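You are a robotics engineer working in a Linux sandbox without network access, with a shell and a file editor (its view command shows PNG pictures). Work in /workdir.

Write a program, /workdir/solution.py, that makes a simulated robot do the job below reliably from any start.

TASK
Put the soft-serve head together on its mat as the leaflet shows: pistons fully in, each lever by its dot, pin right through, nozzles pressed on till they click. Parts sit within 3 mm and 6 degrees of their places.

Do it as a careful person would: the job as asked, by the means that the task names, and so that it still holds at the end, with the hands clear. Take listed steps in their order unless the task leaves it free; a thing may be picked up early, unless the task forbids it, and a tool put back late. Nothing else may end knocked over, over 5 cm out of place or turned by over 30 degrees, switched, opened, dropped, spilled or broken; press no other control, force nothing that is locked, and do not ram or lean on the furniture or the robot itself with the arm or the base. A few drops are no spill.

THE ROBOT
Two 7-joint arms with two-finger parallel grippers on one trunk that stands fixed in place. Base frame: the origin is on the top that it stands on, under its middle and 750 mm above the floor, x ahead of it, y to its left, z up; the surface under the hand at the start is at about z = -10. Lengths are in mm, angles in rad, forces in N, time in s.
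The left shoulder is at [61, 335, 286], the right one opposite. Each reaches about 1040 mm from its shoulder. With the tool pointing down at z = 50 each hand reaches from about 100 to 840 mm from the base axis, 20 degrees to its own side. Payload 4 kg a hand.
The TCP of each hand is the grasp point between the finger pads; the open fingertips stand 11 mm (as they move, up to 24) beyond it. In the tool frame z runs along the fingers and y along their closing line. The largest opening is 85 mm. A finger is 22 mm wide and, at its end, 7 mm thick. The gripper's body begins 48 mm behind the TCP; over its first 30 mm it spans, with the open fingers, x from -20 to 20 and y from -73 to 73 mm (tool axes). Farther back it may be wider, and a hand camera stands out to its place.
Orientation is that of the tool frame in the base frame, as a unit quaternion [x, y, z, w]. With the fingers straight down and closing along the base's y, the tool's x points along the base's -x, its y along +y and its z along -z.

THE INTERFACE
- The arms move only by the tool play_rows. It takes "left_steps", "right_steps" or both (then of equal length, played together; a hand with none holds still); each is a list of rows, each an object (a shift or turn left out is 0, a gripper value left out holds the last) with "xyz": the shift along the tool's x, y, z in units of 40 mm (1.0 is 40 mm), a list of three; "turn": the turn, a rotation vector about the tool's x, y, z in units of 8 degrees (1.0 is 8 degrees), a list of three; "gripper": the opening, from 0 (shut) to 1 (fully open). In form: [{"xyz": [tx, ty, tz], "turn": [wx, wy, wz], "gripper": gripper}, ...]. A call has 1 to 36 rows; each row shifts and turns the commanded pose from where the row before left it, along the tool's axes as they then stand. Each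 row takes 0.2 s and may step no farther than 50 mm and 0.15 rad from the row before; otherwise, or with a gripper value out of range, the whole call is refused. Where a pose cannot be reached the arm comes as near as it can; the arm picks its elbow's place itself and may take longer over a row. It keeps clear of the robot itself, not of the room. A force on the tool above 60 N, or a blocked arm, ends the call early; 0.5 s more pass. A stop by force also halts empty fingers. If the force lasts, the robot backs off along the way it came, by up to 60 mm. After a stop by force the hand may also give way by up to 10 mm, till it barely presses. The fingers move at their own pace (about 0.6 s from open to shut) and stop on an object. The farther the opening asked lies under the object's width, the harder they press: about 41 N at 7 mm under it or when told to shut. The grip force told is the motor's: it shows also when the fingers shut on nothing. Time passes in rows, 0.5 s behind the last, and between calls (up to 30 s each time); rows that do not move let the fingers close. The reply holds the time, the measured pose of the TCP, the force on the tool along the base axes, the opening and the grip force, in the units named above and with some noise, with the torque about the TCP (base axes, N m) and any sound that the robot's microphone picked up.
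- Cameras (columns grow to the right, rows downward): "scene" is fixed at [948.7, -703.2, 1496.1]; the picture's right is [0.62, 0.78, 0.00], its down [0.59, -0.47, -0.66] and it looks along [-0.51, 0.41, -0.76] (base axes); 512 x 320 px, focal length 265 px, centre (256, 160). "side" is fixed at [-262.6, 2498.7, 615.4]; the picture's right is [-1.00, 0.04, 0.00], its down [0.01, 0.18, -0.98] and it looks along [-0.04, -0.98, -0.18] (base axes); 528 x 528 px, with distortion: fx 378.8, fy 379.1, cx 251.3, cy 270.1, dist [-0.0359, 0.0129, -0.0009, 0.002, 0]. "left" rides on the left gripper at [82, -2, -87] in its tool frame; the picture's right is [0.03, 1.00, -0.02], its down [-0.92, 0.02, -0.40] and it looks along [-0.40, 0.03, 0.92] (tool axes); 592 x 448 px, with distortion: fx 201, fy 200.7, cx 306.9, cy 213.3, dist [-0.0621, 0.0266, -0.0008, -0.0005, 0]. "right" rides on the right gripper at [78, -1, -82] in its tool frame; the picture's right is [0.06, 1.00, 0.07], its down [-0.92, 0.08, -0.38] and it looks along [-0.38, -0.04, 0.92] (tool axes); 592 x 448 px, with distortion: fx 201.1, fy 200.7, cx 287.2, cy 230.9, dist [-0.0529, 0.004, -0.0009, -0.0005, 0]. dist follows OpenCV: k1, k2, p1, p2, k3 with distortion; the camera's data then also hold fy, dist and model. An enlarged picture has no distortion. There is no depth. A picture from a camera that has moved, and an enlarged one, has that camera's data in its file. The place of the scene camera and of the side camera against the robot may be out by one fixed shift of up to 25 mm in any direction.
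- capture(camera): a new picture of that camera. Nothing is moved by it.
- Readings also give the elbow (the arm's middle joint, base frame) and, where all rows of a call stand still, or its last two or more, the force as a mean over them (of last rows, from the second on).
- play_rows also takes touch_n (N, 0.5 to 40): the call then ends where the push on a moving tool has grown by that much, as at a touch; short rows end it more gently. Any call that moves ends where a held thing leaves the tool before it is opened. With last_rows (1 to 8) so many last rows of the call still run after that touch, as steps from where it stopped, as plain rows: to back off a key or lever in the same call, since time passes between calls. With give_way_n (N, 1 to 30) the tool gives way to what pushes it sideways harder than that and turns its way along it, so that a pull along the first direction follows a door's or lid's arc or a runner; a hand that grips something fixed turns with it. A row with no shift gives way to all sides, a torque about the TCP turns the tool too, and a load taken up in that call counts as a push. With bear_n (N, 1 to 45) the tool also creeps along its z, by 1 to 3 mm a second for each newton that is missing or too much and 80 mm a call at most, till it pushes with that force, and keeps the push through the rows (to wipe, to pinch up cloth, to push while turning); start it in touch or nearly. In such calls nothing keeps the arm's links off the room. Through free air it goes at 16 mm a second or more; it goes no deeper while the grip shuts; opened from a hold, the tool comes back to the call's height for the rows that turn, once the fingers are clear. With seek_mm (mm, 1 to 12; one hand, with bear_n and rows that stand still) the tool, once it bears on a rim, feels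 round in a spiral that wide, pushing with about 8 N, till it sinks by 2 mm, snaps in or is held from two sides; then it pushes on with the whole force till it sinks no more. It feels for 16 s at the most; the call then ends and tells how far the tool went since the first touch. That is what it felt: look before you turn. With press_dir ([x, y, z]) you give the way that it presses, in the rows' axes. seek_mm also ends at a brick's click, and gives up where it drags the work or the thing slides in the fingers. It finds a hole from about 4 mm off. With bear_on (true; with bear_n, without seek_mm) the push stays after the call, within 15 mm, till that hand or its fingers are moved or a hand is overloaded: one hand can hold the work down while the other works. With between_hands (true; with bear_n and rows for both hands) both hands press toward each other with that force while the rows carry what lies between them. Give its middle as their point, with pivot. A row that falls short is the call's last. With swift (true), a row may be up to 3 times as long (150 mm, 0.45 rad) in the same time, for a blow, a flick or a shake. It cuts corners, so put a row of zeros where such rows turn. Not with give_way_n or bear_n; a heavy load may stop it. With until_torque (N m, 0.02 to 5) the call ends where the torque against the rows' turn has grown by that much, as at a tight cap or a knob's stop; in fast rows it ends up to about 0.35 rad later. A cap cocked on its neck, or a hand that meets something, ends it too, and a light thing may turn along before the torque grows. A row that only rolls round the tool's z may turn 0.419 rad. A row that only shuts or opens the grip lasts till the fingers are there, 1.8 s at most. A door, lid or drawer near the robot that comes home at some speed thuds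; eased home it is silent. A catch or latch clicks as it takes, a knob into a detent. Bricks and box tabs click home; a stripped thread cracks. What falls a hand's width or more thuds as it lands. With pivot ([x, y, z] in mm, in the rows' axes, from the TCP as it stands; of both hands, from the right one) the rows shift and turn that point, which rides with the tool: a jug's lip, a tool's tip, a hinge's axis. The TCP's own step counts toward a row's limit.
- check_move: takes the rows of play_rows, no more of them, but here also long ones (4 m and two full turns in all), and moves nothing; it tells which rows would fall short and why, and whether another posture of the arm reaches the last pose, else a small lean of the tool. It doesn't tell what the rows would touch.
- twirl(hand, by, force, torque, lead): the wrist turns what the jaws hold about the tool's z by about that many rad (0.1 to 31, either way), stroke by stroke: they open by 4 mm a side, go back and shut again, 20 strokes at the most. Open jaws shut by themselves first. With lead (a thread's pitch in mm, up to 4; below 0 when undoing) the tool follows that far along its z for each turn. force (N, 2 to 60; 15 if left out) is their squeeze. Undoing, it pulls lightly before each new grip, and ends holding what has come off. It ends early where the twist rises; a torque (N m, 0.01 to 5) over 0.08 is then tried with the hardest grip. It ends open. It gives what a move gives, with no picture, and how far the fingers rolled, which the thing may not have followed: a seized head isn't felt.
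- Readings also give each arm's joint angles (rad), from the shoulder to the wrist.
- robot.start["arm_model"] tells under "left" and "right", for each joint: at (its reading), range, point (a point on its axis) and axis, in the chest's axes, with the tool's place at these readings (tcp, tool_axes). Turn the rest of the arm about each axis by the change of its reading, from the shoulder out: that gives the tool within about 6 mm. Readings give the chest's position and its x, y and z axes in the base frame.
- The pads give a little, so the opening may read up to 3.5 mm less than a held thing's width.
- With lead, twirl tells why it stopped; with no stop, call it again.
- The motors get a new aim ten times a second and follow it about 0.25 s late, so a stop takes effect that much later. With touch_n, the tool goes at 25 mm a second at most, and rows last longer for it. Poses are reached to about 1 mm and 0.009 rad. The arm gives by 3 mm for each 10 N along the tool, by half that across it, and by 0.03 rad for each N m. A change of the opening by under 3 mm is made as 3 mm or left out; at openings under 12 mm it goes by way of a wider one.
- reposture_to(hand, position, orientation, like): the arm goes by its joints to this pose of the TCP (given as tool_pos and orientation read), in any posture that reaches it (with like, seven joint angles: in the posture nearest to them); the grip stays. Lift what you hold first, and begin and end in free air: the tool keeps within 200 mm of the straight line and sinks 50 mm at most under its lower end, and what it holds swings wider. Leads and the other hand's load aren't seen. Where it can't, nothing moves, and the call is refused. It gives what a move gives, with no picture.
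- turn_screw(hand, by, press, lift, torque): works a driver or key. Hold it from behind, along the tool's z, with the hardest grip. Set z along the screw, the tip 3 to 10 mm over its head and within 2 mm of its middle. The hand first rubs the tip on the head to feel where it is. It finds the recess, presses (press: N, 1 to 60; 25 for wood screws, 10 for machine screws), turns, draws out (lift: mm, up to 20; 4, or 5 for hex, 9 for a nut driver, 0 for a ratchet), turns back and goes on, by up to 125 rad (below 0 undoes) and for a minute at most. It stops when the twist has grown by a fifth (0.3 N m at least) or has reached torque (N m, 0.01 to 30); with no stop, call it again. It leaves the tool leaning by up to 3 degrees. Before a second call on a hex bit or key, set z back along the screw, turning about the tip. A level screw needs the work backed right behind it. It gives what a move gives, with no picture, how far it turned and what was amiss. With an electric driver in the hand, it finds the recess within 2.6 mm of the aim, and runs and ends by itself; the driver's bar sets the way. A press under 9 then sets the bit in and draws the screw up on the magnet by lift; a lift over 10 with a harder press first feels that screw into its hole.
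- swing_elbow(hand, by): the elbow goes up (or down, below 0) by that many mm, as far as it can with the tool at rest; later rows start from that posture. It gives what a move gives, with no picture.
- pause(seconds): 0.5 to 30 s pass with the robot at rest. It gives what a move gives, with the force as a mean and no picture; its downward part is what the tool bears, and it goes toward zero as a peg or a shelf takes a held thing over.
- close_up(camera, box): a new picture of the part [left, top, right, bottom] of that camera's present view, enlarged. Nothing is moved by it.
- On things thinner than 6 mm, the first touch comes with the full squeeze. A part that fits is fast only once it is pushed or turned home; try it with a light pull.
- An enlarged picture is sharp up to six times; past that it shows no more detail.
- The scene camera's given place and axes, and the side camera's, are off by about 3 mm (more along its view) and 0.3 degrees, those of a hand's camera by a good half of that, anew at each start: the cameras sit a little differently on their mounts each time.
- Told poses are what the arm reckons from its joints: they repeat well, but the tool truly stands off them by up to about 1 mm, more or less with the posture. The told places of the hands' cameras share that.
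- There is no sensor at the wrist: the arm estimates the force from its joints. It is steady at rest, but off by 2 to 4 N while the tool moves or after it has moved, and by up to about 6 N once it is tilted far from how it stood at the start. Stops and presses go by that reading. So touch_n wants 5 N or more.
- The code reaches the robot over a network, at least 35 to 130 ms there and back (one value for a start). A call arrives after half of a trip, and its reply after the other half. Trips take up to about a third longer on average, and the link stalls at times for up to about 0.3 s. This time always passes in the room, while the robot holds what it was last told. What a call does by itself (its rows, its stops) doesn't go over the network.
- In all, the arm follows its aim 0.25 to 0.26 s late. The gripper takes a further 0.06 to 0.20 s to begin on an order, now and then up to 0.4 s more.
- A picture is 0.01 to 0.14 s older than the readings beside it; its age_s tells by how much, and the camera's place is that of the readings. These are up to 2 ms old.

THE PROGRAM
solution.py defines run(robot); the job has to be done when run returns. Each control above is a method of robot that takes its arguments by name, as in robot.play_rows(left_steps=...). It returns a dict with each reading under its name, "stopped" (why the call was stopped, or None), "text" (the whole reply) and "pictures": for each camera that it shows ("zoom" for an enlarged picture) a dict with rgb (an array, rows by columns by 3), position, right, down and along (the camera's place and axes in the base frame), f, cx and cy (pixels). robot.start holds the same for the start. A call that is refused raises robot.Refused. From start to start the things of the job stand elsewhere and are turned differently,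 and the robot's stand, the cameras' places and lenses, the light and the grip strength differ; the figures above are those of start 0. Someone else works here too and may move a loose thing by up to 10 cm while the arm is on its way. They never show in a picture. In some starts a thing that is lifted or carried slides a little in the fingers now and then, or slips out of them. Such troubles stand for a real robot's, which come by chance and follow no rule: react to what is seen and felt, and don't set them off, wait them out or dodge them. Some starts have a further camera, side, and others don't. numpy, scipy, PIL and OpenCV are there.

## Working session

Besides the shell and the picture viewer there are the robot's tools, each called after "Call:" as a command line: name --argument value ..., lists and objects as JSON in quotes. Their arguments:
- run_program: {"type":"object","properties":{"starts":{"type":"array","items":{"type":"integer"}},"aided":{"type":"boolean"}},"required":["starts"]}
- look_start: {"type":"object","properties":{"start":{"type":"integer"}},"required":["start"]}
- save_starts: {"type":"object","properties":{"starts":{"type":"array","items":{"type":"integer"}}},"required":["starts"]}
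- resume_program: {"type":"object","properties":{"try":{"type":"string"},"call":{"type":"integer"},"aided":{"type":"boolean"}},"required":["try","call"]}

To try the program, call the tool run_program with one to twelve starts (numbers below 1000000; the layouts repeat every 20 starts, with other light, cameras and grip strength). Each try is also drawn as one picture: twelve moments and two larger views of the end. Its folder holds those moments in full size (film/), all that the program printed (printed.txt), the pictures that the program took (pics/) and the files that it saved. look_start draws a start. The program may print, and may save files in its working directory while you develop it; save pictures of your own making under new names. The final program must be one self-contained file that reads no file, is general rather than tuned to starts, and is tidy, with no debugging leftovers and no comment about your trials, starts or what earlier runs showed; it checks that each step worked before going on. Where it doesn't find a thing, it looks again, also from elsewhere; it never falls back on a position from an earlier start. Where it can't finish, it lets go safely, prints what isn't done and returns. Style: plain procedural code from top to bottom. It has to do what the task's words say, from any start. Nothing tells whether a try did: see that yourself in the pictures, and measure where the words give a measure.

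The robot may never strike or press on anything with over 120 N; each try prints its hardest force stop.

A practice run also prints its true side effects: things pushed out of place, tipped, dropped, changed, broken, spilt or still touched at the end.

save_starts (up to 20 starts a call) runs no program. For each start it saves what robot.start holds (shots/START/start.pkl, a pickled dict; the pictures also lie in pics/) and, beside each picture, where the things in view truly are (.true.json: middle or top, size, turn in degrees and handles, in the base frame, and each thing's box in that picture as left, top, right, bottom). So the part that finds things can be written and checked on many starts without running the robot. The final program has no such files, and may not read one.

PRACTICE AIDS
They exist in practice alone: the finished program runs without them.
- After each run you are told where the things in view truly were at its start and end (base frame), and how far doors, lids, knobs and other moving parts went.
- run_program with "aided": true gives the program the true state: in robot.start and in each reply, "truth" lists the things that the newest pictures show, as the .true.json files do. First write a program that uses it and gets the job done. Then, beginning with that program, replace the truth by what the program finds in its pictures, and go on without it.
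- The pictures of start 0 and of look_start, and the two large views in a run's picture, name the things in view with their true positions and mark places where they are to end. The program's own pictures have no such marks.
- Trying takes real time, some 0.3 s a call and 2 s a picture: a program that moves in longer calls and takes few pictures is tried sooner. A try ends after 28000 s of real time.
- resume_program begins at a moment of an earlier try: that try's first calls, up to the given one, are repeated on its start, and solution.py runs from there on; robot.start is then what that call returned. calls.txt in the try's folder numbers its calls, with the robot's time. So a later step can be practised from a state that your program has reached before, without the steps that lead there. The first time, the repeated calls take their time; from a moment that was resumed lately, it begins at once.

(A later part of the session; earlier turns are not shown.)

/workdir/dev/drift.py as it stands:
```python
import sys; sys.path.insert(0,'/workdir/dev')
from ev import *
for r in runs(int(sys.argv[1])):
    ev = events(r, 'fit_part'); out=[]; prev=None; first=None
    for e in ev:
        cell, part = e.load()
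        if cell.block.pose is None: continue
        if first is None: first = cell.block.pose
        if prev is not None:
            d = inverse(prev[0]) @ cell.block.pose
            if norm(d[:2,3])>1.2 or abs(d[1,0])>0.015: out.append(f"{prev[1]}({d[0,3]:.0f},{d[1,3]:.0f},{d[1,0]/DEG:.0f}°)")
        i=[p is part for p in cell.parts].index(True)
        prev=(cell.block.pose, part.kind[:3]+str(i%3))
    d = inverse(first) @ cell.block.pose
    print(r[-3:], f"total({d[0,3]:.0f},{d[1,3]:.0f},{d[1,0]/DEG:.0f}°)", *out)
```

Call:
run_program --starts '[180,182,183,185,188,189,191,192,193,195,196,198]' --aided true

```text
start 180: the program ran to its end; ended at 1107 s after 624 calls; force stops 0; side effects: none; picture: runs/032_start180/film.png
truly, at the start (base frame, mm): piston middle [423.0, 436.0, 16.0], turned 57.0 degrees; piston middle [384.0, 376.0, 16.0], turned -123.0 degrees; piston middle [345.0, 316.0, 16.0], turned -123.0 degrees; pivot pin middle [297.0, 431.0, 16.0], turned -33.0 degrees; brown lever middle [654.0, -183.0, 3.0], turned -63.0 degrees; yellow lever middle [836.0, -92.0, 0.0], turned 137.0 degrees; pink lever middle [641.0, -113.0, 17.0], turned 0.0 degrees; air bleed stopper middle [771.0, 23.0, 17.0], turned -102.0 degrees; air bleed stopper middle [713.0, -128.0, 17.0], turned -39.0 degrees; star nozzle middle [703.0, 49.0, 18.0], turned 27.0 degrees; star nozzle middle [639.0, 17.0, 18.0], turned -25.0 degrees; star nozzle middle [575.0, -16.0, 18.0], turned -90.0 degrees; soft-serve head leaflet middle [288.0, -30.0, 123.0], turned 129.0 degrees; piston drying board middle [356.0, 394.0, 4.0], turned 147.0 degrees; dispenser block middle [508.0, 138.0, 29.0], turned 34.0 degrees; rubber bar mat middle [496.0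, 155.0, -7.0], turned 124.0 degrees
truly, at the end (base frame, mm): piston middle [473.0, 105.0, 19.0], turned 37.0 degrees; piston middle [514.0, 135.0, 19.0], turned 36.0 degrees; piston middle [554.0, 164.0, 19.0], turned 36.0 degrees; pivot pin middle [512.0, 145.0, 52.0], turned -54.0 degrees; brown lever middle [466.0, 115.0, 70.0], turned 34.0 degrees; yellow lever middle [506.0, 145.0, 70.0], turned 37.0 degrees; pink lever middle [546.0, 174.0, 70.0], turned 37.0 degrees; air bleed stopper middle [552.0, 124.0, 40.0], turned -23.0 degrees; air bleed stopper middle [512.0, 94.0, 40.0], turned -23.0 degrees; star nozzle middle [550.0, 84.0, 19.0], turned 36.0 degrees; star nozzle middle [591.0, 114.0, 19.0], turned 36.0 degrees; star nozzle middle [510.0, 54.0, 19.0], turned 36.0 degrees; piston drying board middle [356.0, 395.0, 4.0], turned 147.0 degrees; blue napkin middle [275.0, -458.0, 7.0], its own corners [[397.0, -472.0, -9.0], [357.0, -387.0, -9.0], [183.0, -504.0, -9.0], [329.0, -508.0, 15.0]], 25% lying open; rubber bar mat middle [496.0, 155.0, -7.0], turned 124.0 degrees; dispenser block middle [527.0, 116.0, 29.0], turned 36.0 degrees
the nozzle is no longer where it lay
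The head is put together.

start 182: the program ran to its end; ended at 1260 s after 705 calls; force stops 0; side effects: none; picture: runs/032_start182/film.png
truly, at the start (base frame, mm): piston middle [757.0, 359.0, 27.0], turned -9.0 degrees; piston middle [677.0, 371.0, 27.0], turned -9.0 degrees; piston middle [598.0, 383.0, 27.0], turned -9.0 degrees; pivot pin middle [694.0, 485.0, 27.0], turned -99.0 degrees; brown lever middle [495.0, -116.0, 17.0], turned -167.0 degrees; yellow lever middle [613.0, -177.0, 17.0], turned 103.0 degrees; pink lever middle [607.0, -117.0, 60.0], turned -7.0 degrees; air bleed stopper middle [683.0, -243.0, 28.0], turned -42.0 degrees; air bleed stopper middle [587.0, -246.0, 28.0], turned -60.0 degrees; star nozzle middle [696.0, -73.0, 29.0], turned 71.0 degrees; star nozzle middle [616.0, -64.0, 29.0], turned -6.0 degrees; star nozzle middle [536.0, -55.0, 29.0], turned 76.0 degrees; tea cup middle [242.0, 956.0, 214.0], turned 113.0 degrees; soft-serve head leaflet middle [347.0, 276.0, 131.0], turned 76.0 degrees; lever drying board middle [605.0, -134.0, 20.0], turned 84.0 degrees; dispenser block middle [609.0, 128.0, 40.0], turned -7.0 degrees
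truly, at the end (base frame, mm): piston middle [692.0, 130.0, 29.0], turned -11.0 degrees; piston middle [637.0, 141.0, 29.0], turned -11.0 degrees; piston middle [582.0, 151.0, 29.0], turned -11.0 degrees; pivot pin middle [670.0, 146.0, 67.0], turned -101.0 degrees; brown lever middle [585.0, 166.0, 87.0], turned -12.0 degrees; yellow lever middle [639.0, 155.0, 87.0], turned -12.0 degrees; pink lever middle [694.0, 145.0, 87.0], turned -11.0 degrees; air bleed stopper middle [657.0, 101.0, 53.0], turned -113.0 degrees; air bleed stopper middle [603.0, 112.0, 53.0], turned 134.0 degrees; star nozzle middle [569.0, 83.0, 30.0], turned -12.0 degrees; star nozzle middle [679.0, 62.0, 30.0], turned -11.0 degrees; star nozzle middle [623.0, 72.0, 30.0], turned -13.0 degrees; piston drying board middle [684.0, 408.0, 14.0], turned 81.0 degrees; soft-serve head leaflet middle [347.0, 276.0, 131.0], turned 76.0 degrees; lever drying board middle [605.0, -134.0, 20.0], turned 84.0 degrees; rubber bar mat middle [612.0, 149.0, 1.0], turned 82.0 degrees
the piston slipped out of the fingers
the brown lever has slid in the fingers
the block is no longer where it stood
the block is no longer where it stood
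the block is no longer where it stood
the block is no longer where it stood
the block is no longer where it stood
the block is no longer where it stood
the block is no longer where it stood
the block is no longer where it stood
the block is no longer where it stood
the block is no longer where it stood
the block is no longer where it stood
the block is no longer where it stood
Not done: pin

start 183: the program ran to its end; ended at 1540 s after 877 calls; force stops 0; side effects: none; picture: runs/032_start183/film.png
truly, at the start (base frame, mm): piston middle [705.0, 427.0, 22.0], turned 155.0 degrees; piston middle [635.0, 459.0, 22.0], turned 155.0 degrees; piston middle [566.0, 491.0, 22.0], turned 155.0 degrees; pivot pin middle [680.0, 559.0, 22.0], turned -115.0 degrees; brown lever middle [492.0, -126.0, 13.0], turned 53.0 degrees; yellow lever middle [699.0, -213.0, 10.0], turned 46.0 degrees; pink lever middle [620.0, -91.0, 55.0], turned -13.0 degrees; air bleed stopper middle [745.0, -195.0, 12.0], turned -76.0 degrees; air bleed stopper middle [480.0, -200.0, 12.0], turned -67.0 degrees; star nozzle middle [708.0, -33.0, 24.0], turned -89.0 degrees; star nozzle middle [633.0, -17.0, 24.0], turned -13.0 degrees; star nozzle middle [559.0, 0.0, 24.0], turned -73.0 degrees; soft-serve head leaflet middle [312.0, 196.0, 127.0], turned 84.0 degrees; dispenser block middle [591.0, 168.0, 35.0], turned -3.0 degrees; lever drying board middle [622.0, -83.0, 15.0], turned 77.0 degrees; rubber bar mat middle [592.0, 188.0, -2.0], turned 87.0 degrees
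truly, at the end (base frame, mm): piston middle [672.0, 169.0, 24.0], turned -10.0 degrees; piston middle [620.0, 179.0, 24.0], turned -10.0 degrees; piston middle [567.0, 188.0, 24.0], turned -10.0 degrees; pivot pin middle [628.0, 188.0, 60.0], turned -101.0 degrees; brown lever middle [570.0, 202.0, 79.0], turned -10.0 degrees; yellow lever middle [622.0, 193.0, 79.0], turned -10.0 degrees; pink lever middle [674.0, 183.0, 79.0], turned -10.0 degrees; air bleed stopper middle [640.0, 141.0, 47.0], turned 142.0 degrees; air bleed stopper middle [587.0, 150.0, 47.0], turned 99.0 degrees; star nozzle middle [608.0, 112.0, 25.0], turned -12.0 degrees; star nozzle middle [660.0, 104.0, 25.0], turned -10.0 degrees; star nozzle middle [556.0, 123.0, 25.0], turned -10.0 degrees; piston drying board middle [650.0, 491.0, 9.0], turned 65.0 degrees; rubber bar mat middle [592.0, 188.0, -2.0], turned 87.0 degrees; soft-serve head leaflet middle [312.0, 196.0, 127.0], turned 84.0 degrees; dispenser block middle [616.0, 155.0, 35.0], turned -10.0 degrees
truly, parts that move: brown cake box right front ear turns from 90 (shut) to 0 (open) degrees: -0 at the start, -0 to -0 on the way, -0 at the end; brown cake box back wall turns from 90 (shut) to 0 (open) degrees: -0 at the start, -0 to -0 on the way, -0 at the end
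the stopper slipped out of the fingers
the pink lever is not in its seat
the block is no longer where it stood
the block is no longer where it stood
the block is no longer where it stood
the block is no longer where it stood
the block is no longer where it stood
the block is no longer where it stood
the block is no longer where it stood
the block is no longer where it stood
the block is no longer where it stood
the block is no longer where it stood
the block is no longer where it stood
Not done: pin

start 185: the program ran to its end; ended at 912 s after 537 calls; force stops 0; side effects: none; picture: runs/032_start185/film.png
truly, at the start (base frame, mm): piston middle [609.0, 226.0, 24.0], turned 165.0 degrees; piston middle [535.0, 246.0, 24.0], turned -15.0 degrees; piston middle [464.0, 265.0, 24.0], turned 165.0 degrees; pivot pin middle [563.0, 350.0, 24.0], turned -105.0 degrees; brown lever middle [548.0, -289.0, 30.0], turned 125.0 degrees; yellow lever middle [734.0, -387.0, 11.0], turned 74.0 degrees; pink lever middle [594.0, -304.0, 15.0], turned -77.0 degrees; air bleed stopper middle [540.0, -416.0, 25.0], turned 160.0 degrees; air bleed stopper middle [766.0, -256.0, 15.0], turned -73.0 degrees; star nozzle middle [682.0, -205.0, 26.0], turned -79.0 degrees; star nozzle middle [609.0, -222.0, 26.0], turned -62.0 degrees; star nozzle middle [536.0, -239.0, 26.0], turned -43.0 degrees; soft-serve head leaflet middle [303.0, -109.0, 130.0], turned 110.0 degrees; lever drying board middle [627.0, -286.0, 17.0], turned 103.0 degrees; piston drying board middle [545.0, 279.0, 12.0], turned 75.0 degrees; dispenser block middle [566.0, -40.0, 37.0], turned 9.0 degrees
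truly, at the end (base frame, mm): piston middle [514.0, -30.0, 27.0], turned 8.0 degrees; piston middle [565.0, -23.0, 27.0], turned 8.0 degrees; piston middle [617.0, -16.0, 27.0], turned 8.0 degrees; pivot pin middle [570.0, -12.0, 62.0], turned -82.0 degrees; brown lever middle [512.0, -17.0, 80.0], turned 8.0 degrees; yellow lever middle [564.0, -9.0, 80.0], turned 9.0 degrees; pink lever middle [615.0, -2.0, 80.0], turned 8.0 degrees; air bleed stopper middle [544.0, -58.0, 49.0], turned -23.0 degrees; air bleed stopper middle [596.0, -52.0, 49.0], turned -54.0 degrees; star nozzle middle [523.0, -94.0, 27.0], turned 8.0 degrees; star nozzle middle [574.0, -87.0, 27.0], turned 7.0 degrees; star nozzle middle [626.0, -80.0, 27.0], turned 8.0 degrees; piston drying board middle [546.0, 280.0, 12.0], turned 75.0 degrees; lever drying board middle [626.0, -286.0, 17.0], turned 103.0 degrees
The head is put together.

start 188: the program ran to its end; ended at 980 s after 546 calls; force stops 0; side effects: none; picture: runs/032_start188/film.png
truly, at the start (base frame, mm): piston middle [495.0, 268.0, 23.0], turned 14.0 degrees; piston middle [425.0, 250.0, 23.0], turned -166.0 degrees; piston middle [354.0, 232.0, 23.0], turned -166.0 degrees; pivot pin middle [398.0, 352.0, 23.0], turned -76.0 degrees; brown lever middle [460.0, -367.0, 14.0], turned 100.0 degrees; yellow lever middle [700.0, -312.0, 11.0], turned -125.0 degrees; pink lever middle [612.0, -368.0, 57.0], turned -155.0 degrees; air bleed stopper middle [530.0, -357.0, 24.0], turned 167.0 degrees; air bleed stopper middle [692.0, -376.0, 14.0], turned 148.0 degrees; star nozzle middle [602.0, -208.0, 25.0], turned 21.0 degrees; star nozzle middle [533.0, -235.0, 25.0], turned 21.0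 degrees; star nozzle middle [465.0, -262.0, 25.0], turned 21.0 degrees; soft-serve head leaflet middle [197.0, -31.0, 130.0], turned 105.0 degrees; dispenser block middle [482.0, -49.0, 36.0], turned 10.0 degrees; lever drying board middle [559.0, -293.0, 16.0], turned 111.0 degrees; rubber bar mat middle [478.0, -28.0, 0.0], turned 100.0 degrees
truly, at the end (base frame, mm): piston middle [509.0, 1.0, 26.0], turned 22.0 degrees; piston middle [462.0, -18.0, 26.0], turned 22.0 degrees; piston middle [415.0, -37.0, 26.0], turned 22.0 degrees; pivot pin middle [464.0, -7.0, 60.0], turned -68.0 degrees; brown lever middle [410.0, -26.0, 79.0], turned 22.0 degrees; yellow lever middle [457.0, -7.0, 79.0], turned 22.0 degrees; pink lever middle [504.0, 13.0, 79.0], turned 22.0 degrees; air bleed stopper middle [450.0, -56.0, 48.0], turned -20.0 degrees; air bleed stopper middle [497.0, -38.0, 48.0], turned 144.0 degrees; star nozzle middle [486.0, -77.0, 27.0], turned 23.0 degrees; star nozzle middle [533.0, -58.0, 27.0], turned 23.0 degrees; star nozzle middle [438.0, -96.0, 27.0], turned 22.0 degrees; lever drying board middle [559.0, -293.0, 16.0], turned 111.0 degrees; piston drying board middle [416.0, 283.0, 11.0], turned 104.0 degrees
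the piston slipped out of the fingers
The head is put together.

start 189: the program ran to its end; ended at 858 s after 512 calls; force stops 0; side effects: none; picture: runs/032_start189/film.png
truly, at the start (base frame, mm): piston middle [652.0, 182.0, 22.0], turned 161.0 degrees; piston middle [579.0, 207.0, 22.0], turned 161.0 degrees; piston middle [506.0, 233.0, 22.0], turned 161.0 degrees; pivot pin middle [614.0, 312.0, 22.0], turned -109.0 degrees; brown lever middle [567.0, -395.0, 13.0], turned -154.0 degrees; yellow lever middle [710.0, -395.0, 24.0], turned -157.0 degrees; pink lever middle [623.0, -355.0, 20.0], turned 14.0 degrees; air bleed stopper middle [502.0, -429.0, 23.0], turned 160.0 degrees; air bleed stopper middle [656.0, -342.0, 13.0], turned 168.0 degrees; star nozzle middle [656.0, -288.0, 24.0], turned -117.0 degrees; star nozzle middle [579.0, -303.0, 24.0], turned 10.0 degrees; star nozzle middle [503.0, -317.0, 24.0], turned 2.0 degrees; lever drying board middle [594.0, -369.0, 15.0], turned 100.0 degrees; dispenser block middle [553.0, -97.0, 36.0], turned 3.0 degrees; rubber bar mat middle [552.0, -76.0, -3.0], turned 93.0 degrees; piston drying board middle [590.0, 241.0, 9.0], turned 71.0 degrees
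truly, at the end (base frame, mm): piston middle [553.0, -72.0, 24.0], turned 4.0 degrees; piston middle [499.0, -76.0, 24.0], turned 4.0 degrees; piston middle [607.0, -69.0, 24.0], turned 4.0 degrees; pivot pin middle [559.0, -61.0, 61.0], turned -86.0 degrees; brown lever middle [498.0, -62.0, 80.0], turned 4.0 degrees; yellow lever middle [552.0, -59.0, 80.0], turned 4.0 degrees; pink lever middle [606.0, -54.0, 80.0], turned 4.0 degrees; air bleed stopper middle [529.0, -108.0, 47.0], turned 30.0 degrees; air bleed stopper middle [582.0, -104.0, 47.0], turned 155.0 degrees; star nozzle middle [612.0, -135.0, 25.0], turned 3.0 degrees; star nozzle middle [504.0, -143.0, 25.0], turned 5.0 degrees; star nozzle middle [558.0, -139.0, 25.0], turned 4.0 degrees; lever drying board middle [594.0, -369.0, 15.0], turned 100.0 degrees; piston drying board middle [590.0, 241.0, 9.0], turned 71.0 degrees
truly, parts that move: brown cake box inner wall turns from 90 (shut) to 0 (open) degrees: 0 at the start, 0 to 0 on the way, 0 at the end
The head is put together.

start 191: the program ran to its end; ended at 841 s after 521 calls; force stops 0; side effects: none; picture: runs/032_start191/film.png
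truly, at the start (base frame, mm): piston middle [686.0, 216.0, 22.0], turned 144.0 degrees; piston middle [627.0, 259.0, 22.0], turned 144.0 degrees; piston middle [568.0, 302.0, 22.0], turned 144.0 degrees; pivot pin middle [686.0, 343.0, 22.0], turned -126.0 degrees; brown lever middle [687.0, -498.0, 3.0], turned -40.0 degrees; yellow lever middle [791.0, -337.0, 13.0], turned 126.0 degrees; pink lever middle [690.0, -376.0, 13.0], turned -40.0 degrees; air bleed stopper middle [628.0, -428.0, 22.0], turned -36.0 degrees; air bleed stopper middle [830.0, -343.0, 22.0], turned -90.0 degrees; star nozzle middle [705.0, -238.0, 24.0], turned 37.0 degrees; star nozzle middle [646.0, -281.0, 23.0], turned -53.0 degrees; star nozzle middle [589.0, -325.0, 24.0], turned 39.0 degrees; soft-serve head leaflet middle [370.0, -100.0, 128.0], turned 92.0 degrees; piston drying board middle [646.0, 286.0, 10.0], turned 54.0 degrees; lever drying board middle [687.0, -330.0, 15.0], turned 127.0 degrees; dispenser block middle [640.0, -57.0, 35.0], turned 8.0 degrees
truly, at the end (base frame, mm): piston middle [690.0, -34.0, 24.0], turned 8.0 degrees; piston middle [590.0, -49.0, 24.0], turned 8.0 degrees; piston middle [640.0, -42.0, 24.0], turned 8.0 degrees; pivot pin middle [644.0, -31.0, 58.0], turned -82.0 degrees; brown lever middle [588.0, -36.0, 77.0], turned 7.0 degrees; yellow lever middle [638.0, -28.0, 77.0], turned 8.0 degrees; pink lever middle [687.0, -22.0, 77.0], turned 9.0 degrees; air bleed stopper middle [670.0, -68.0, 46.0], turned 136.0 degrees; air bleed stopper middle [620.0, -77.0, 46.0], turned -39.0 degrees; star nozzle middle [699.0, -96.0, 25.0], turned 8.0 degrees; star nozzle middle [599.0, -111.0, 25.0], turned 8.0 degrees; star nozzle middle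 [649.0, -104.0, 25.0], turned 8.0 degrees; lever drying board middle [687.0, -330.0, 15.0], turned 127.0 degrees; piston drying board middle [646.0, 286.0, 10.0], turned 54.0 degrees; blue napkin middle [170.0, -490.0, 13.0], its own corners [[273.0, -556.0, -4.0], [275.0, -463.0, -4.0], [67.0, -491.0, -4.0], [196.0, -559.0, 20.0]], 25% lying open
The head is put together.

start 192: the program ran to its end; ended at 1220 s after 645 calls; force stops 0; side effects: none; picture: runs/032_start192/film.png
truly, at the start (base frame, mm): piston middle [646.0, 112.0, 22.0], turned -4.0 degrees; piston middle [570.0, 118.0, 22.0], turned -4.0 degrees; piston middle [493.0, 124.0, 22.0], turned -3.0 degrees; pivot pin middle [578.0, 229.0, 22.0], turned -94.0 degrees; brown lever middle [450.0, -434.0, 10.0], turned 5.0 degrees; yellow lever middle [674.0, -490.0, 13.0], turned 176.0 degrees; pink lever middle [552.0, -448.0, 13.0], turned 93.0 degrees; air bleed stopper middle [707.0, -404.0, 23.0], turned 131.0 degrees; air bleed stopper middle [664.0, -453.0, 23.0], turned -147.0 degrees; star nozzle middle [665.0, -336.0, 24.0], turned -58.0 degrees; star nozzle middle [588.0, -329.0, 24.0], turned -5.0 degrees; star nozzle middle [518.0, -315.0, 24.0], turned -107.0 degrees; lever drying board middle [585.0, -396.0, 15.0], turned 85.0 degrees; piston drying board middle [573.0, 154.0, 10.0], turned 86.0 degrees; dispenser block middle [553.0, -138.0, 36.0], turned -2.0 degrees; soft-serve head leaflet middle [283.0, -121.0, 127.0], turned 84.0 degrees
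truly, at the end (base frame, mm): piston middle [628.0, -128.0, 25.0], turned -6.0 degrees; piston middle [574.0, -122.0, 25.0], turned -5.0 degrees; piston middle [521.0, -117.0, 25.0], turned -6.0 degrees; pivot pin middle [582.0, -111.0, 61.0], turned -96.0 degrees; brown lever middle [522.0, -103.0, 80.0], turned -6.0 degrees; yellow lever middle [576.0, -108.0, 80.0], turned -5.0 degrees; pink lever middle [630.0, -114.0, 80.0], turned -5.0 degrees; air bleed stopper middle [599.0, -158.0, 47.0], turned 122.0 degrees; air bleed stopper middle [545.0, -153.0, 47.0], turned -156.0 degrees; star nozzle middle [621.0, -194.0, 25.0], turned -6.0 degrees; star nozzle middle [568.0, -189.0, 25.0], turned -5.0 degrees; star nozzle middle [515.0, -183.0, 25.0], turned -5.0 degrees; lever drying board middle [585.0, -396.0, 15.0], turned 85.0 degrees; tea cup middle [108.0, 651.0, 210.0], turned 118.0 degrees; piston drying board middle [573.0, 154.0, 10.0], turned 86.0 degrees; dispenser block middle [572.0, -146.0, 36.0], turned -6.0 degrees
truly, parts that move: brown cake box lid flap turns from 90 (shut) to 0 (open) degrees: 0 at the start, 0 to 0 on the way, 0 at the end; brown cake box lid turns from 90 (shut) to 0 (open) degrees: 0 at the start, 0 to 0 on the way, 0 at the end
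the block is no longer where it stood
the block is no longer where it stood
the block is no longer where it stood
the block is no longer where it stood
the block is no longer where it stood
the block is no longer where it stood
the block is no longer where it stood
the block is no longer where it stood
the block is no longer where it stood
the block is no longer where it stood
the block is no longer where it stood
the block is no longer where it stood
Not done: pin

start 193: the program ran to its end; ended at 870 s after 541 calls; force stops 0; side effects: none; picture: runs/032_start193/film.png
truly, at the start (base frame, mm): piston middle [691.0, 230.0, 23.0], turned -169.0 degrees; piston middle [621.0, 216.0, 23.0], turned 11.0 degrees; piston middle [553.0, 203.0, 23.0], turned -169.0 degrees; pivot pin middle [601.0, 315.0, 23.0], turned -79.0 degrees; brown lever middle [711.0, -350.0, 55.0], turned 34.0 degrees; yellow lever middle [769.0, -393.0, 15.0], turned -79.0 degrees; pink lever middle [734.0, -317.0, 24.0], turned -97.0 degrees; air bleed stopper middle [650.0, -350.0, 24.0], turned 52.0 degrees; air bleed stopper middle [701.0, -279.0, 24.0], turned -172.0 degrees; star nozzle middle [787.0, -201.0, 24.0], turned -166.0 degrees; star nozzle middle [717.0, -213.0, 25.0], turned 10.0 degrees; star nozzle middle [648.0, -225.0, 24.0], turned -170.0 degrees; soft-serve head leaflet middle [377.0, -83.0, 130.0], turned 101.0 degrees; lever drying board middle [730.0, -273.0, 17.0], turned 100.0 degrees; dispenser block middle [654.0, -34.0, 35.0], turned 10.0 degrees; rubber bar mat middle [650.0, -14.0, 1.0], turned 100.0 degrees
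truly, at the end (base frame, mm): piston middle [699.0, -14.0, 25.0], turned 5.0 degrees; piston middle [602.0, -23.0, 26.0], turned 6.0 degrees; piston middle [651.0, -17.0, 25.0], turned 5.0 degrees; pivot pin middle [655.0, -8.0, 58.0], turned -85.0 degrees; brown lever middle [602.0, -10.0, 76.0], turned 5.0 degrees; yellow lever middle [649.0, -6.0, 76.0], turned 5.0 degrees; pink lever middle [698.0, -1.0, 76.0], turned 4.0 degrees; air bleed stopper middle [629.0, -50.0, 46.0], turned 132.0 degrees; air bleed stopper middle [678.0, -46.0, 46.0], turned -141.0 degrees; star nozzle middle [656.0, -79.0, 26.0], turned 5.0 degrees; star nozzle middle [705.0, -74.0, 26.0], turned 4.0 degrees; star nozzle middle [608.0, -83.0, 26.0], turned 6.0 degrees; piston drying board middle [616.0, 248.0, 11.0], turned 101.0 degrees; lever drying board middle [730.0, -273.0, 17.0], turned 100.0 degrees; blue napkin middle [193.0, -479.0, 15.0], its own corners [[298.0, -542.0, -2.0], [297.0, -449.0, -2.0], [90.0, -482.0, -2.0], [221.0, -547.0, 22.0]], 25% lying open
The head is put together.

start 195: the program ran to its end; ended at 963 s after 545 calls; force stops 0; side effects: none; picture: runs/032_start195/film.png
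truly, at the start (base frame, mm): piston middle [645.0, 362.0, 22.0], turned 172.0 degrees; piston middle [572.0, 373.0, 23.0], turned 172.0 degrees; piston middle [499.0, 383.0, 22.0], turned 172.0 degrees; pivot pin middle [586.0, 477.0, 23.0], turned -98.0 degrees; brown lever middle [486.0, -294.0, 4.0], turned -106.0 degrees; yellow lever middle [593.0, -231.0, 14.0], turned -162.0 degrees; pink lever middle [496.0, -106.0, 14.0], turned 31.0 degrees; air bleed stopper middle [455.0, -178.0, 23.0], turned 20.0 degrees; air bleed stopper middle [655.0, -219.0, 13.0], turned -149.0 degrees; star nozzle middle [579.0, -91.0, 24.0], turned -9.0 degrees; star nozzle middle [506.0, -79.0, 24.0], turned -60.0 degrees; star nozzle middle [438.0, -67.0, 24.0], turned -13.0 degrees; piston drying board middle [576.0, 407.0, 10.0], turned 82.0 degrees; dispenser block middle [513.0, 100.0, 36.0], turned -11.0 degrees; lever drying board middle [499.0, -143.0, 16.0], turned 81.0 degrees; soft-serve head leaflet middle [233.0, 137.0, 129.0], turned 77.0 degrees
truly, at the end (base frame, mm): piston middle [570.0, 116.0, 25.0], turned -9.0 degrees; piston middle [520.0, 124.0, 25.0], turned -9.0 degrees; piston middle [470.0, 133.0, 25.0], turned -9.0 degrees; pivot pin middle [528.0, 135.0, 60.0], turned -99.0 degrees; brown lever middle [472.0, 147.0, 78.0], turned -9.0 degrees; yellow lever middle [522.0, 137.0, 78.0], turned -8.0 degrees; pink lever middle [572.0, 129.0, 78.0], turned -10.0 degrees; air bleed stopper middle [489.0, 97.0, 47.0], turned 52.0 degrees; air bleed stopper middle [540.0, 89.0, 47.0], turned -39.0 degrees; star nozzle middle [459.0, 70.0, 26.0], turned -9.0 degrees; star nozzle middle [560.0, 53.0, 26.0], turned -10.0 degrees; star nozzle middle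 [509.0, 61.0, 26.0], turned -10.0 degrees; piston drying board middle [577.0, 407.0, 10.0], turned 82.0 degrees; lever drying board middle [498.0, -143.0, 16.0], turned 81.0 degrees
The head is put together.

start 196: the program ran to its end; ended at 943 s after 555 calls; force stops 0; side effects: none; picture: runs/032_start196/film.png
truly, at the start (base frame, mm): piston middle [703.0, 470.0, 17.0], turned -153.0 degrees; piston middle [637.0, 436.0, 17.0], turned -153.0 degrees; piston middle [572.0, 403.0, 17.0], turned -153.0 degrees; pivot pin middle [587.0, 529.0, 17.0], turned -63.0 degrees; brown lever middle [492.0, -128.0, 8.0], turned 62.0 degrees; yellow lever middle [714.0, -179.0, 8.0], turned -89.0 degrees; pink lever middle [615.0, -99.0, 49.0], turned -10.0 degrees; air bleed stopper middle [665.0, -74.0, 18.0], turned -95.0 degrees; air bleed stopper middle [570.0, -208.0, 8.0], turned 24.0 degrees; star nozzle middle [704.0, -41.0, 19.0], turned 71.0 degrees; star nozzle middle [632.0, -28.0, 19.0], turned 75.0 degrees; star nozzle middle [558.0, -15.0, 19.0], turned -12.0 degrees; soft-serve head leaflet middle [300.0, 88.0, 123.0], turned 92.0 degrees; lever drying board middle [617.0, -91.0, 10.0], turned 80.0 degrees; dispenser block middle [592.0, 154.0, 30.0], turned -6.0 degrees; rubber bar mat middle [594.0, 173.0, -7.0], turned 84.0 degrees
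truly, at the end (base frame, mm): piston middle [645.0, 161.0, 19.0], turned -11.0 degrees; piston middle [595.0, 171.0, 19.0], turned -11.0 degrees; piston middle [545.0, 181.0, 19.0], turned -12.0 degrees; pivot pin middle [603.0, 180.0, 53.0], turned -102.0 degrees; brown lever middle [547.0, 194.0, 72.0], turned -10.0 degrees; yellow lever middle [597.0, 184.0, 72.0], turned -11.0 degrees; pink lever middle [647.0, 174.0, 72.0], turned -11.0 degrees; air bleed stopper middle [614.0, 135.0, 41.0], turned -56.0 degrees; air bleed stopper middle [564.0, 145.0, 41.0], turned 163.0 degrees; star nozzle middle [532.0, 119.0, 20.0], turned -11.0 degrees; star nozzle middle [632.0, 98.0, 20.0], turned -12.0 degrees; star nozzle middle [582.0, 108.0, 20.0], turned -12.0 degrees; piston drying board middle [621.0, 466.0, 5.0], turned 117.0 degrees; dispenser block middle [590.0, 149.0, 29.0], turned -11.0 degrees; rubber bar mat middle [595.0, 169.0, -7.0], turned 84.0 degrees
truly, parts that move: brown cake box lid turns from 90 (shut) to 0 (open) degrees: 0 at the start, 0 to 0 on the way, 0 at the end; brown cake box left lid wing turns from 90 (shut) to 0 (open) degrees: 0 at the start, 0 to 0 on the way, 0 at the end
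the piston didn't come between the fingers
The head is put together.

start 198: the program ran to its end; ended at 1105 s after 632 calls; force stops 0; side effects: none; picture: runs/032_start198/film.png
truly, at the start (base frame, mm): piston middle [745.0, 187.0, 22.0], turned -156.0 degrees; piston middle [672.0, 154.0, 22.0], turned -156.0 degrees; piston middle [600.0, 121.0, 22.0], turned -156.0 degrees; pivot pin middle [624.0, 257.0, 23.0], turned -66.0 degrees; brown lever middle [625.0, -378.0, 13.0], turned -7.0 degrees; yellow lever middle [803.0, -439.0, 9.0], turned 166.0 degrees; pink lever middle [709.0, -369.0, 24.0], turned 155.0 degrees; air bleed stopper middle [532.0, -420.0, 23.0], turned 47.0 degrees; air bleed stopper middle [719.0, -461.0, 23.0], turned 166.0 degrees; star nozzle middle [753.0, -345.0, 24.0], turned -77.0 degrees; star nozzle middle [675.0, -325.0, 24.0], turned -15.0 degrees; star nozzle middle [598.0, -305.0, 24.0], turned -14.0 degrees; soft-serve head leaflet middle [353.0, -172.0, 127.0], turned 88.0 degrees; dispenser block middle [628.0, -124.0, 36.0], turned 0.0 degrees; piston drying board middle [657.0, 187.0, 9.0], turned 114.0 degrees; lever drying board middle [661.0, -394.0, 15.0], turned 76.0 degrees
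truly, at the end (base frame, mm): piston middle [632.0, -100.0, 24.0], turned -1.0 degrees; piston middle [576.0, -99.0, 24.0], turned -1.0 degrees; piston middle [687.0, -101.0, 24.0], turned -1.0 degrees; pivot pin middle [639.0, -88.0, 62.0], turned -91.0 degrees; brown lever middle [577.0, -85.0, 82.0], turned 0.0 degrees; yellow lever middle [632.0, -85.0, 82.0], turned 0.0 degrees; pink lever middle [687.0, -86.0, 82.0], turned -2.0 degrees; air bleed stopper middle [659.0, -135.0, 48.0], turned 119.0 degrees; air bleed stopper middle [604.0, -133.0, 48.0], turned 148.0 degrees; star nozzle middle [576.0, -168.0, 25.0], turned -1.0 degrees; star nozzle middle [686.0, -170.0, 25.0], turned -2.0 degrees; star nozzle middle [631.0, -169.0, 25.0], turned -1.0 degrees; lever drying board middle [661.0, -393.0, 15.0], turned 76.0 degrees; tea cup middle [159.0, 648.0, 209.0], turned 120.0 degrees; soft-serve head leaflet middle [353.0, -172.0, 127.0], turned 88.0 degrees; piston drying board middle [657.0, 188.0, 9.0], turned 115.0 degrees
the brown lever slipped out of the fingers
the brown lever didn't come between the fingers
the brown lever didn't come between the fingers
The head is put together.
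```

```bash
cd /workdir && python dev/drift.py 32 | cut -c1-260; n=$(grep -n "LOSE the block" runs/032_start192/log.txt | head -1 | cut -d: -f1); sed -n "$((n-22)),$((n+30))p" runs/032_start192/log.txt | grep -v "follow \(piston\|nozzle\|stopper\|.* lever\)" | cut -c1-210
```

```text
180 total(4,-29,2°) pis1(0,-2,-0°) pis2(1,-1,-1°) noz0(1,-9,-0°) noz1(3,-6,1°) noz2(-1,-12,2°)
 841.5 #498 c201 . .  brace  left pin [<[ 741.8 -123.   129. ] z[ 0.26 -0.02 -0.97] x[-0.96  0.07 -0.26]> <[ 748.7 -123.5   80.7] z[ 0.26 -0.02 -0.97] x[-0.96  0.07 -0.26]> <[ 657.5 -116.6   80.7] z[ 0.26 -0.02
 841.5 #498 c201 . . .  best_push  left <[ 471.9 -100.8   42.7] z[-1.    0.08 -0.  ] x[-0.  0.  1.]> -> <[453.3 -99.3  61.7] z[ 0.34 -0.03 -0.94] x[-0.94  0.07 -0.34]>
 851.5 #503 c201 . . .  follow block True 0.83 [503] 1 moved [-0.09 -0.08  0.16] 0.0deg err[ 0.12 -0.17 -0.66] 
 854.0 #506 c201 . .  follow block True 0.77 [506] 1 moved [-0.38  0.36  0.15] 0.1deg err[-0.26  0.19 -0.68] 
 855.5 #508 c201 . . .  TEXT play_rows stopped in row 14 (right hand): the force on the tool changed by as much as was asked; the commanded pose now lies on the row's line, as far along as 
 858.8 #508 c201 . .  glide right 16 9 False off [61.64 -0.44  3.64] rot [ 0.05 -0.64 -0.35] F [-1.86 -0.54 -0.9 ] oth [-0.23  1.79  0.5 ] [725.4 -67.2  84.4]
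 858.8 #508 c201 . .  press  {'right': array([-1.  ,  0.08, -0.  ]), 'left': array([ 1.  , -0.08,  0.  ])} 15 70.64 [-2.6 -2.2 -0.5] 
 859.5 #509 c201 . . .  glide right 60 True off [ 1.52 -0.83  6.11] rot [ 0.06 -0.87 -0.35] F [ 1.63 -0.38  0.8 ] oth [-8.43  2.78  3.3 ] [722.7 -67.4  83.8]
 860.3 #510 c201 . . .  glide right 60 True off [ 1.15 -0.62  6.29] rot [ 0.07 -1.05 -0.35] F [-0.03 -1.    2.2 ] oth [-9.72  3.99  1.8 ] [718.4 -66.5  80.8]
 861.8 #511 c201 . . .  glide right 60 True off [1.48 0.08 4.74] rot [-0.07 -0.78 -0.25] F [-3.33 -1.05 -1.2 ] oth [-4.93  2.84  0.4 ] [713.3 -65.8  76.5]
 863.3 #512 c201 . . .  glide right 60 True off [-0.02  0.57  3.27] rot [-0.18 -0.6  -0.18] F [-1.73 -1.03 -0.4 ] oth [-5.33  4.22  0.4 ] [705.4 -66.5  76.7]
 864.1 #513 c201 . . .  glide right 60 True off [ 0.59 -0.3   3.52] rot [ 0.3  -0.75 -0.14] F [-1.93 -1.05 -1.6 ] oth [-7.42  4.06 -0.2 ] [699.4 -68.6  78.8]
 864.8 #514 c201 . . .  glide right 60 True off [-0.11  0.    3.43] rot [ 0.32 -0.95 -0.01] F [-1.28 -1.7  -1.3 ] oth [-8.6   3.67 -1.3 ] [692.1 -66.8  79. ]
 865.6 #515 c201 . . .  glide right 60 True off [0.43 0.25 3.24] rot [ 0.1  -0.69 -0.41] F [-1.02 -1.08 -0.4 ] oth [-7.33  2.86  0.6 ] [686.2 -66.8  78.6]
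 866.4 #516 c201 . . .  glide right 60 True off [ 5.6  -0.53  4.73] rot [ 0.3  -1.31 -0.44] F [ 8.53  1.24 -2.2 ] oth [-10.6    6.33   2.7 ] [684.6 -68.1  80.7]
 867.1 #517 c201 . . .  glide right 60 True off [10.56 -2.28  4.59] rot [ 0.3  -2.11 -0.42] F [18.36  1.17 -6.2 ] oth [-17.19   3.23   2.6 ] [683.  -68.7  80.6]
 868.4 #518 c201 . . .  glide right 50 True off [-0.67  0.29  3.04] rot [-0.05 -0.87 -0.36] F [-0.74 -0.86 -3.  ] oth [-0.36  2.18  1.7 ] [682.3 -66.5  83.8]
 868.4 #518 c201 . .  press -> False
 872.4 #522 c201 . .  look_over  [pin] 
 888.9 #531 c203 . . .  follow block False 0.20 [530] 1 moved [0.   0.   0.15] 0.0deg err[-18.26   4.19  -0.68] 
 888.9 #531 c203 . . .  follow block False 0.20 [530] 9 moved [0.   0.   0.15] 0.0deg err[-18.26   4.19  -0.68] 
 888.9 #531 c206 . . .  follow block False 0.33 [530] 435 moved [24.64 23.92  0.15] 6.0deg err[-18.26   4.19  -0.68] 
 888.9 #531 c206 . . .  LOSE the block is no longer where it stood
 888.9 #531 c206  withdraw  
 893.7 #532 c206 .  glide left 60 True off [0.5  0.03 0.14] rot [ 0.09 -0.06  0.18] F [-2.4  2.5  0.4] oth [-2.2  1.5 -2.9] [592.2 -20.1 171.2]
 895.2 #533 c206 .  glide right 60 True off [-0.12 -0.25  0.22] rot [-0.08  0.06  0.19] F [-0.4  3.2 -1.6] oth [-2.4  2.4  0.3] [ 572.5 -282.5  171.2]
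 895.2 #533 c206  fit_part  pin 
 895.2 #533 c206 .  find_again  block 
 902.0 #534 c206 . .  stand_aside  left -> True
 909.6 #535 c206 . .  stand_aside  right -> True
 909.6 #535 c206 . .  search  [block] [ 553.74 -141.81   35.32] 
 913.4 #537 c207 . . . .  find_level  block [view] -> True
 913.4 #537 c207 .  look_over  list12 
 924.2 #541 c207 . .  follow block False 0.35 [540] 1 moved [ 0.    0.   -5.64] 0.0deg err[ 1.15 -3.47 -6.47] 
 924.2 #541 c208 . .  follow block False 0.35 [540] 9 moved [ 0.    0.   -5.64] 0.0deg err[ 1.15 -3.47 -6.47] 
 924.2 #541 c211 . .  follow block False 0.35 [540] 435 moved [24.64 23.91 -5.64] 6.0deg err[ 1.15 -3.47 -6.47] 
 924.2 #541 c211 . .  LOSE the block is no longer where it stood
 924.2 #541 c211  withdraw  
 929.1 #542 c211 .  glide left 60 True off [-0.15  0.52  0.04] rot [-0.05 -0.18  0.16] F [-2.7 -0.1 -1.1] oth [-2.6  3.2 -1.3] [629.5 -27.4 154.6]
 930.7 #543 c211 .  glide right 60 True off [-0.4   0.01  0.35] rot [-0.27  0.   -0.02] F [-2.   1.  -1.5] oth [-2.9  0.3 -1.2] [ 528.1 -212.6  226.3]
 930.7 #543 c211  fit_part  pin 
 930.7 #543 c211 .  find_again  block 
 937.0 #544 c211 . .  stand_aside  left -> True
 939.2 #545 c211 . .  stand_aside  right -> True
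 939.2 #545 c211 . .  search  [block] [ 573.15 -149.47   29.53] 
 943.0 #547 c211 . . . .  find_level  block [view] -> True
 943.0 #547 c211 .  look_over  list12 
 952.3 #551 c212 . .  follow block False 0.34 [550] 1 moved [ 0.    0.   -5.82] 0.0deg err[-1.65 -2.71 -6.65] 
 952.3 #551 c212 . .  follow block False 0.34 [550] 9 moved [ 0.    0.   -5.82] 0.0deg err[-1.65 -2.71 -6.65] 
 952.3 #551 c215 . .  follow block False 0.34 [550] 435 moved [24.64 23.91 -5.82] 6.0deg err[-1.65 -2.71 -6.65] 
 952.3 #551 c215 . .  LOSE the block is no longer where it stood
 952.3 #551 c215  withdraw  
 957.3 #552 c215 .  glide left 60 True off [-0.2   0.36  0.43] rot [ 0.04 -0.2  -0.04] F [-1.4  0.9 -2.4] oth [-2.8  1.5 -0.5] [627.7  25.9 230.3]Traceback (most recent call last):
  File "/workdir/dev/drift.py", line 14, in <module>
    d = inverse(first) @ cell.block.pose
        ~~~~~~~~~~~~~~~^~~~~~~~~~~~~~~~~
ValueError: matmul: Input operand 1 does not have enough dimensions (has 0, gufunc core with signature (n?,k),(k,m?)->(n?,m?) requires 1)
```

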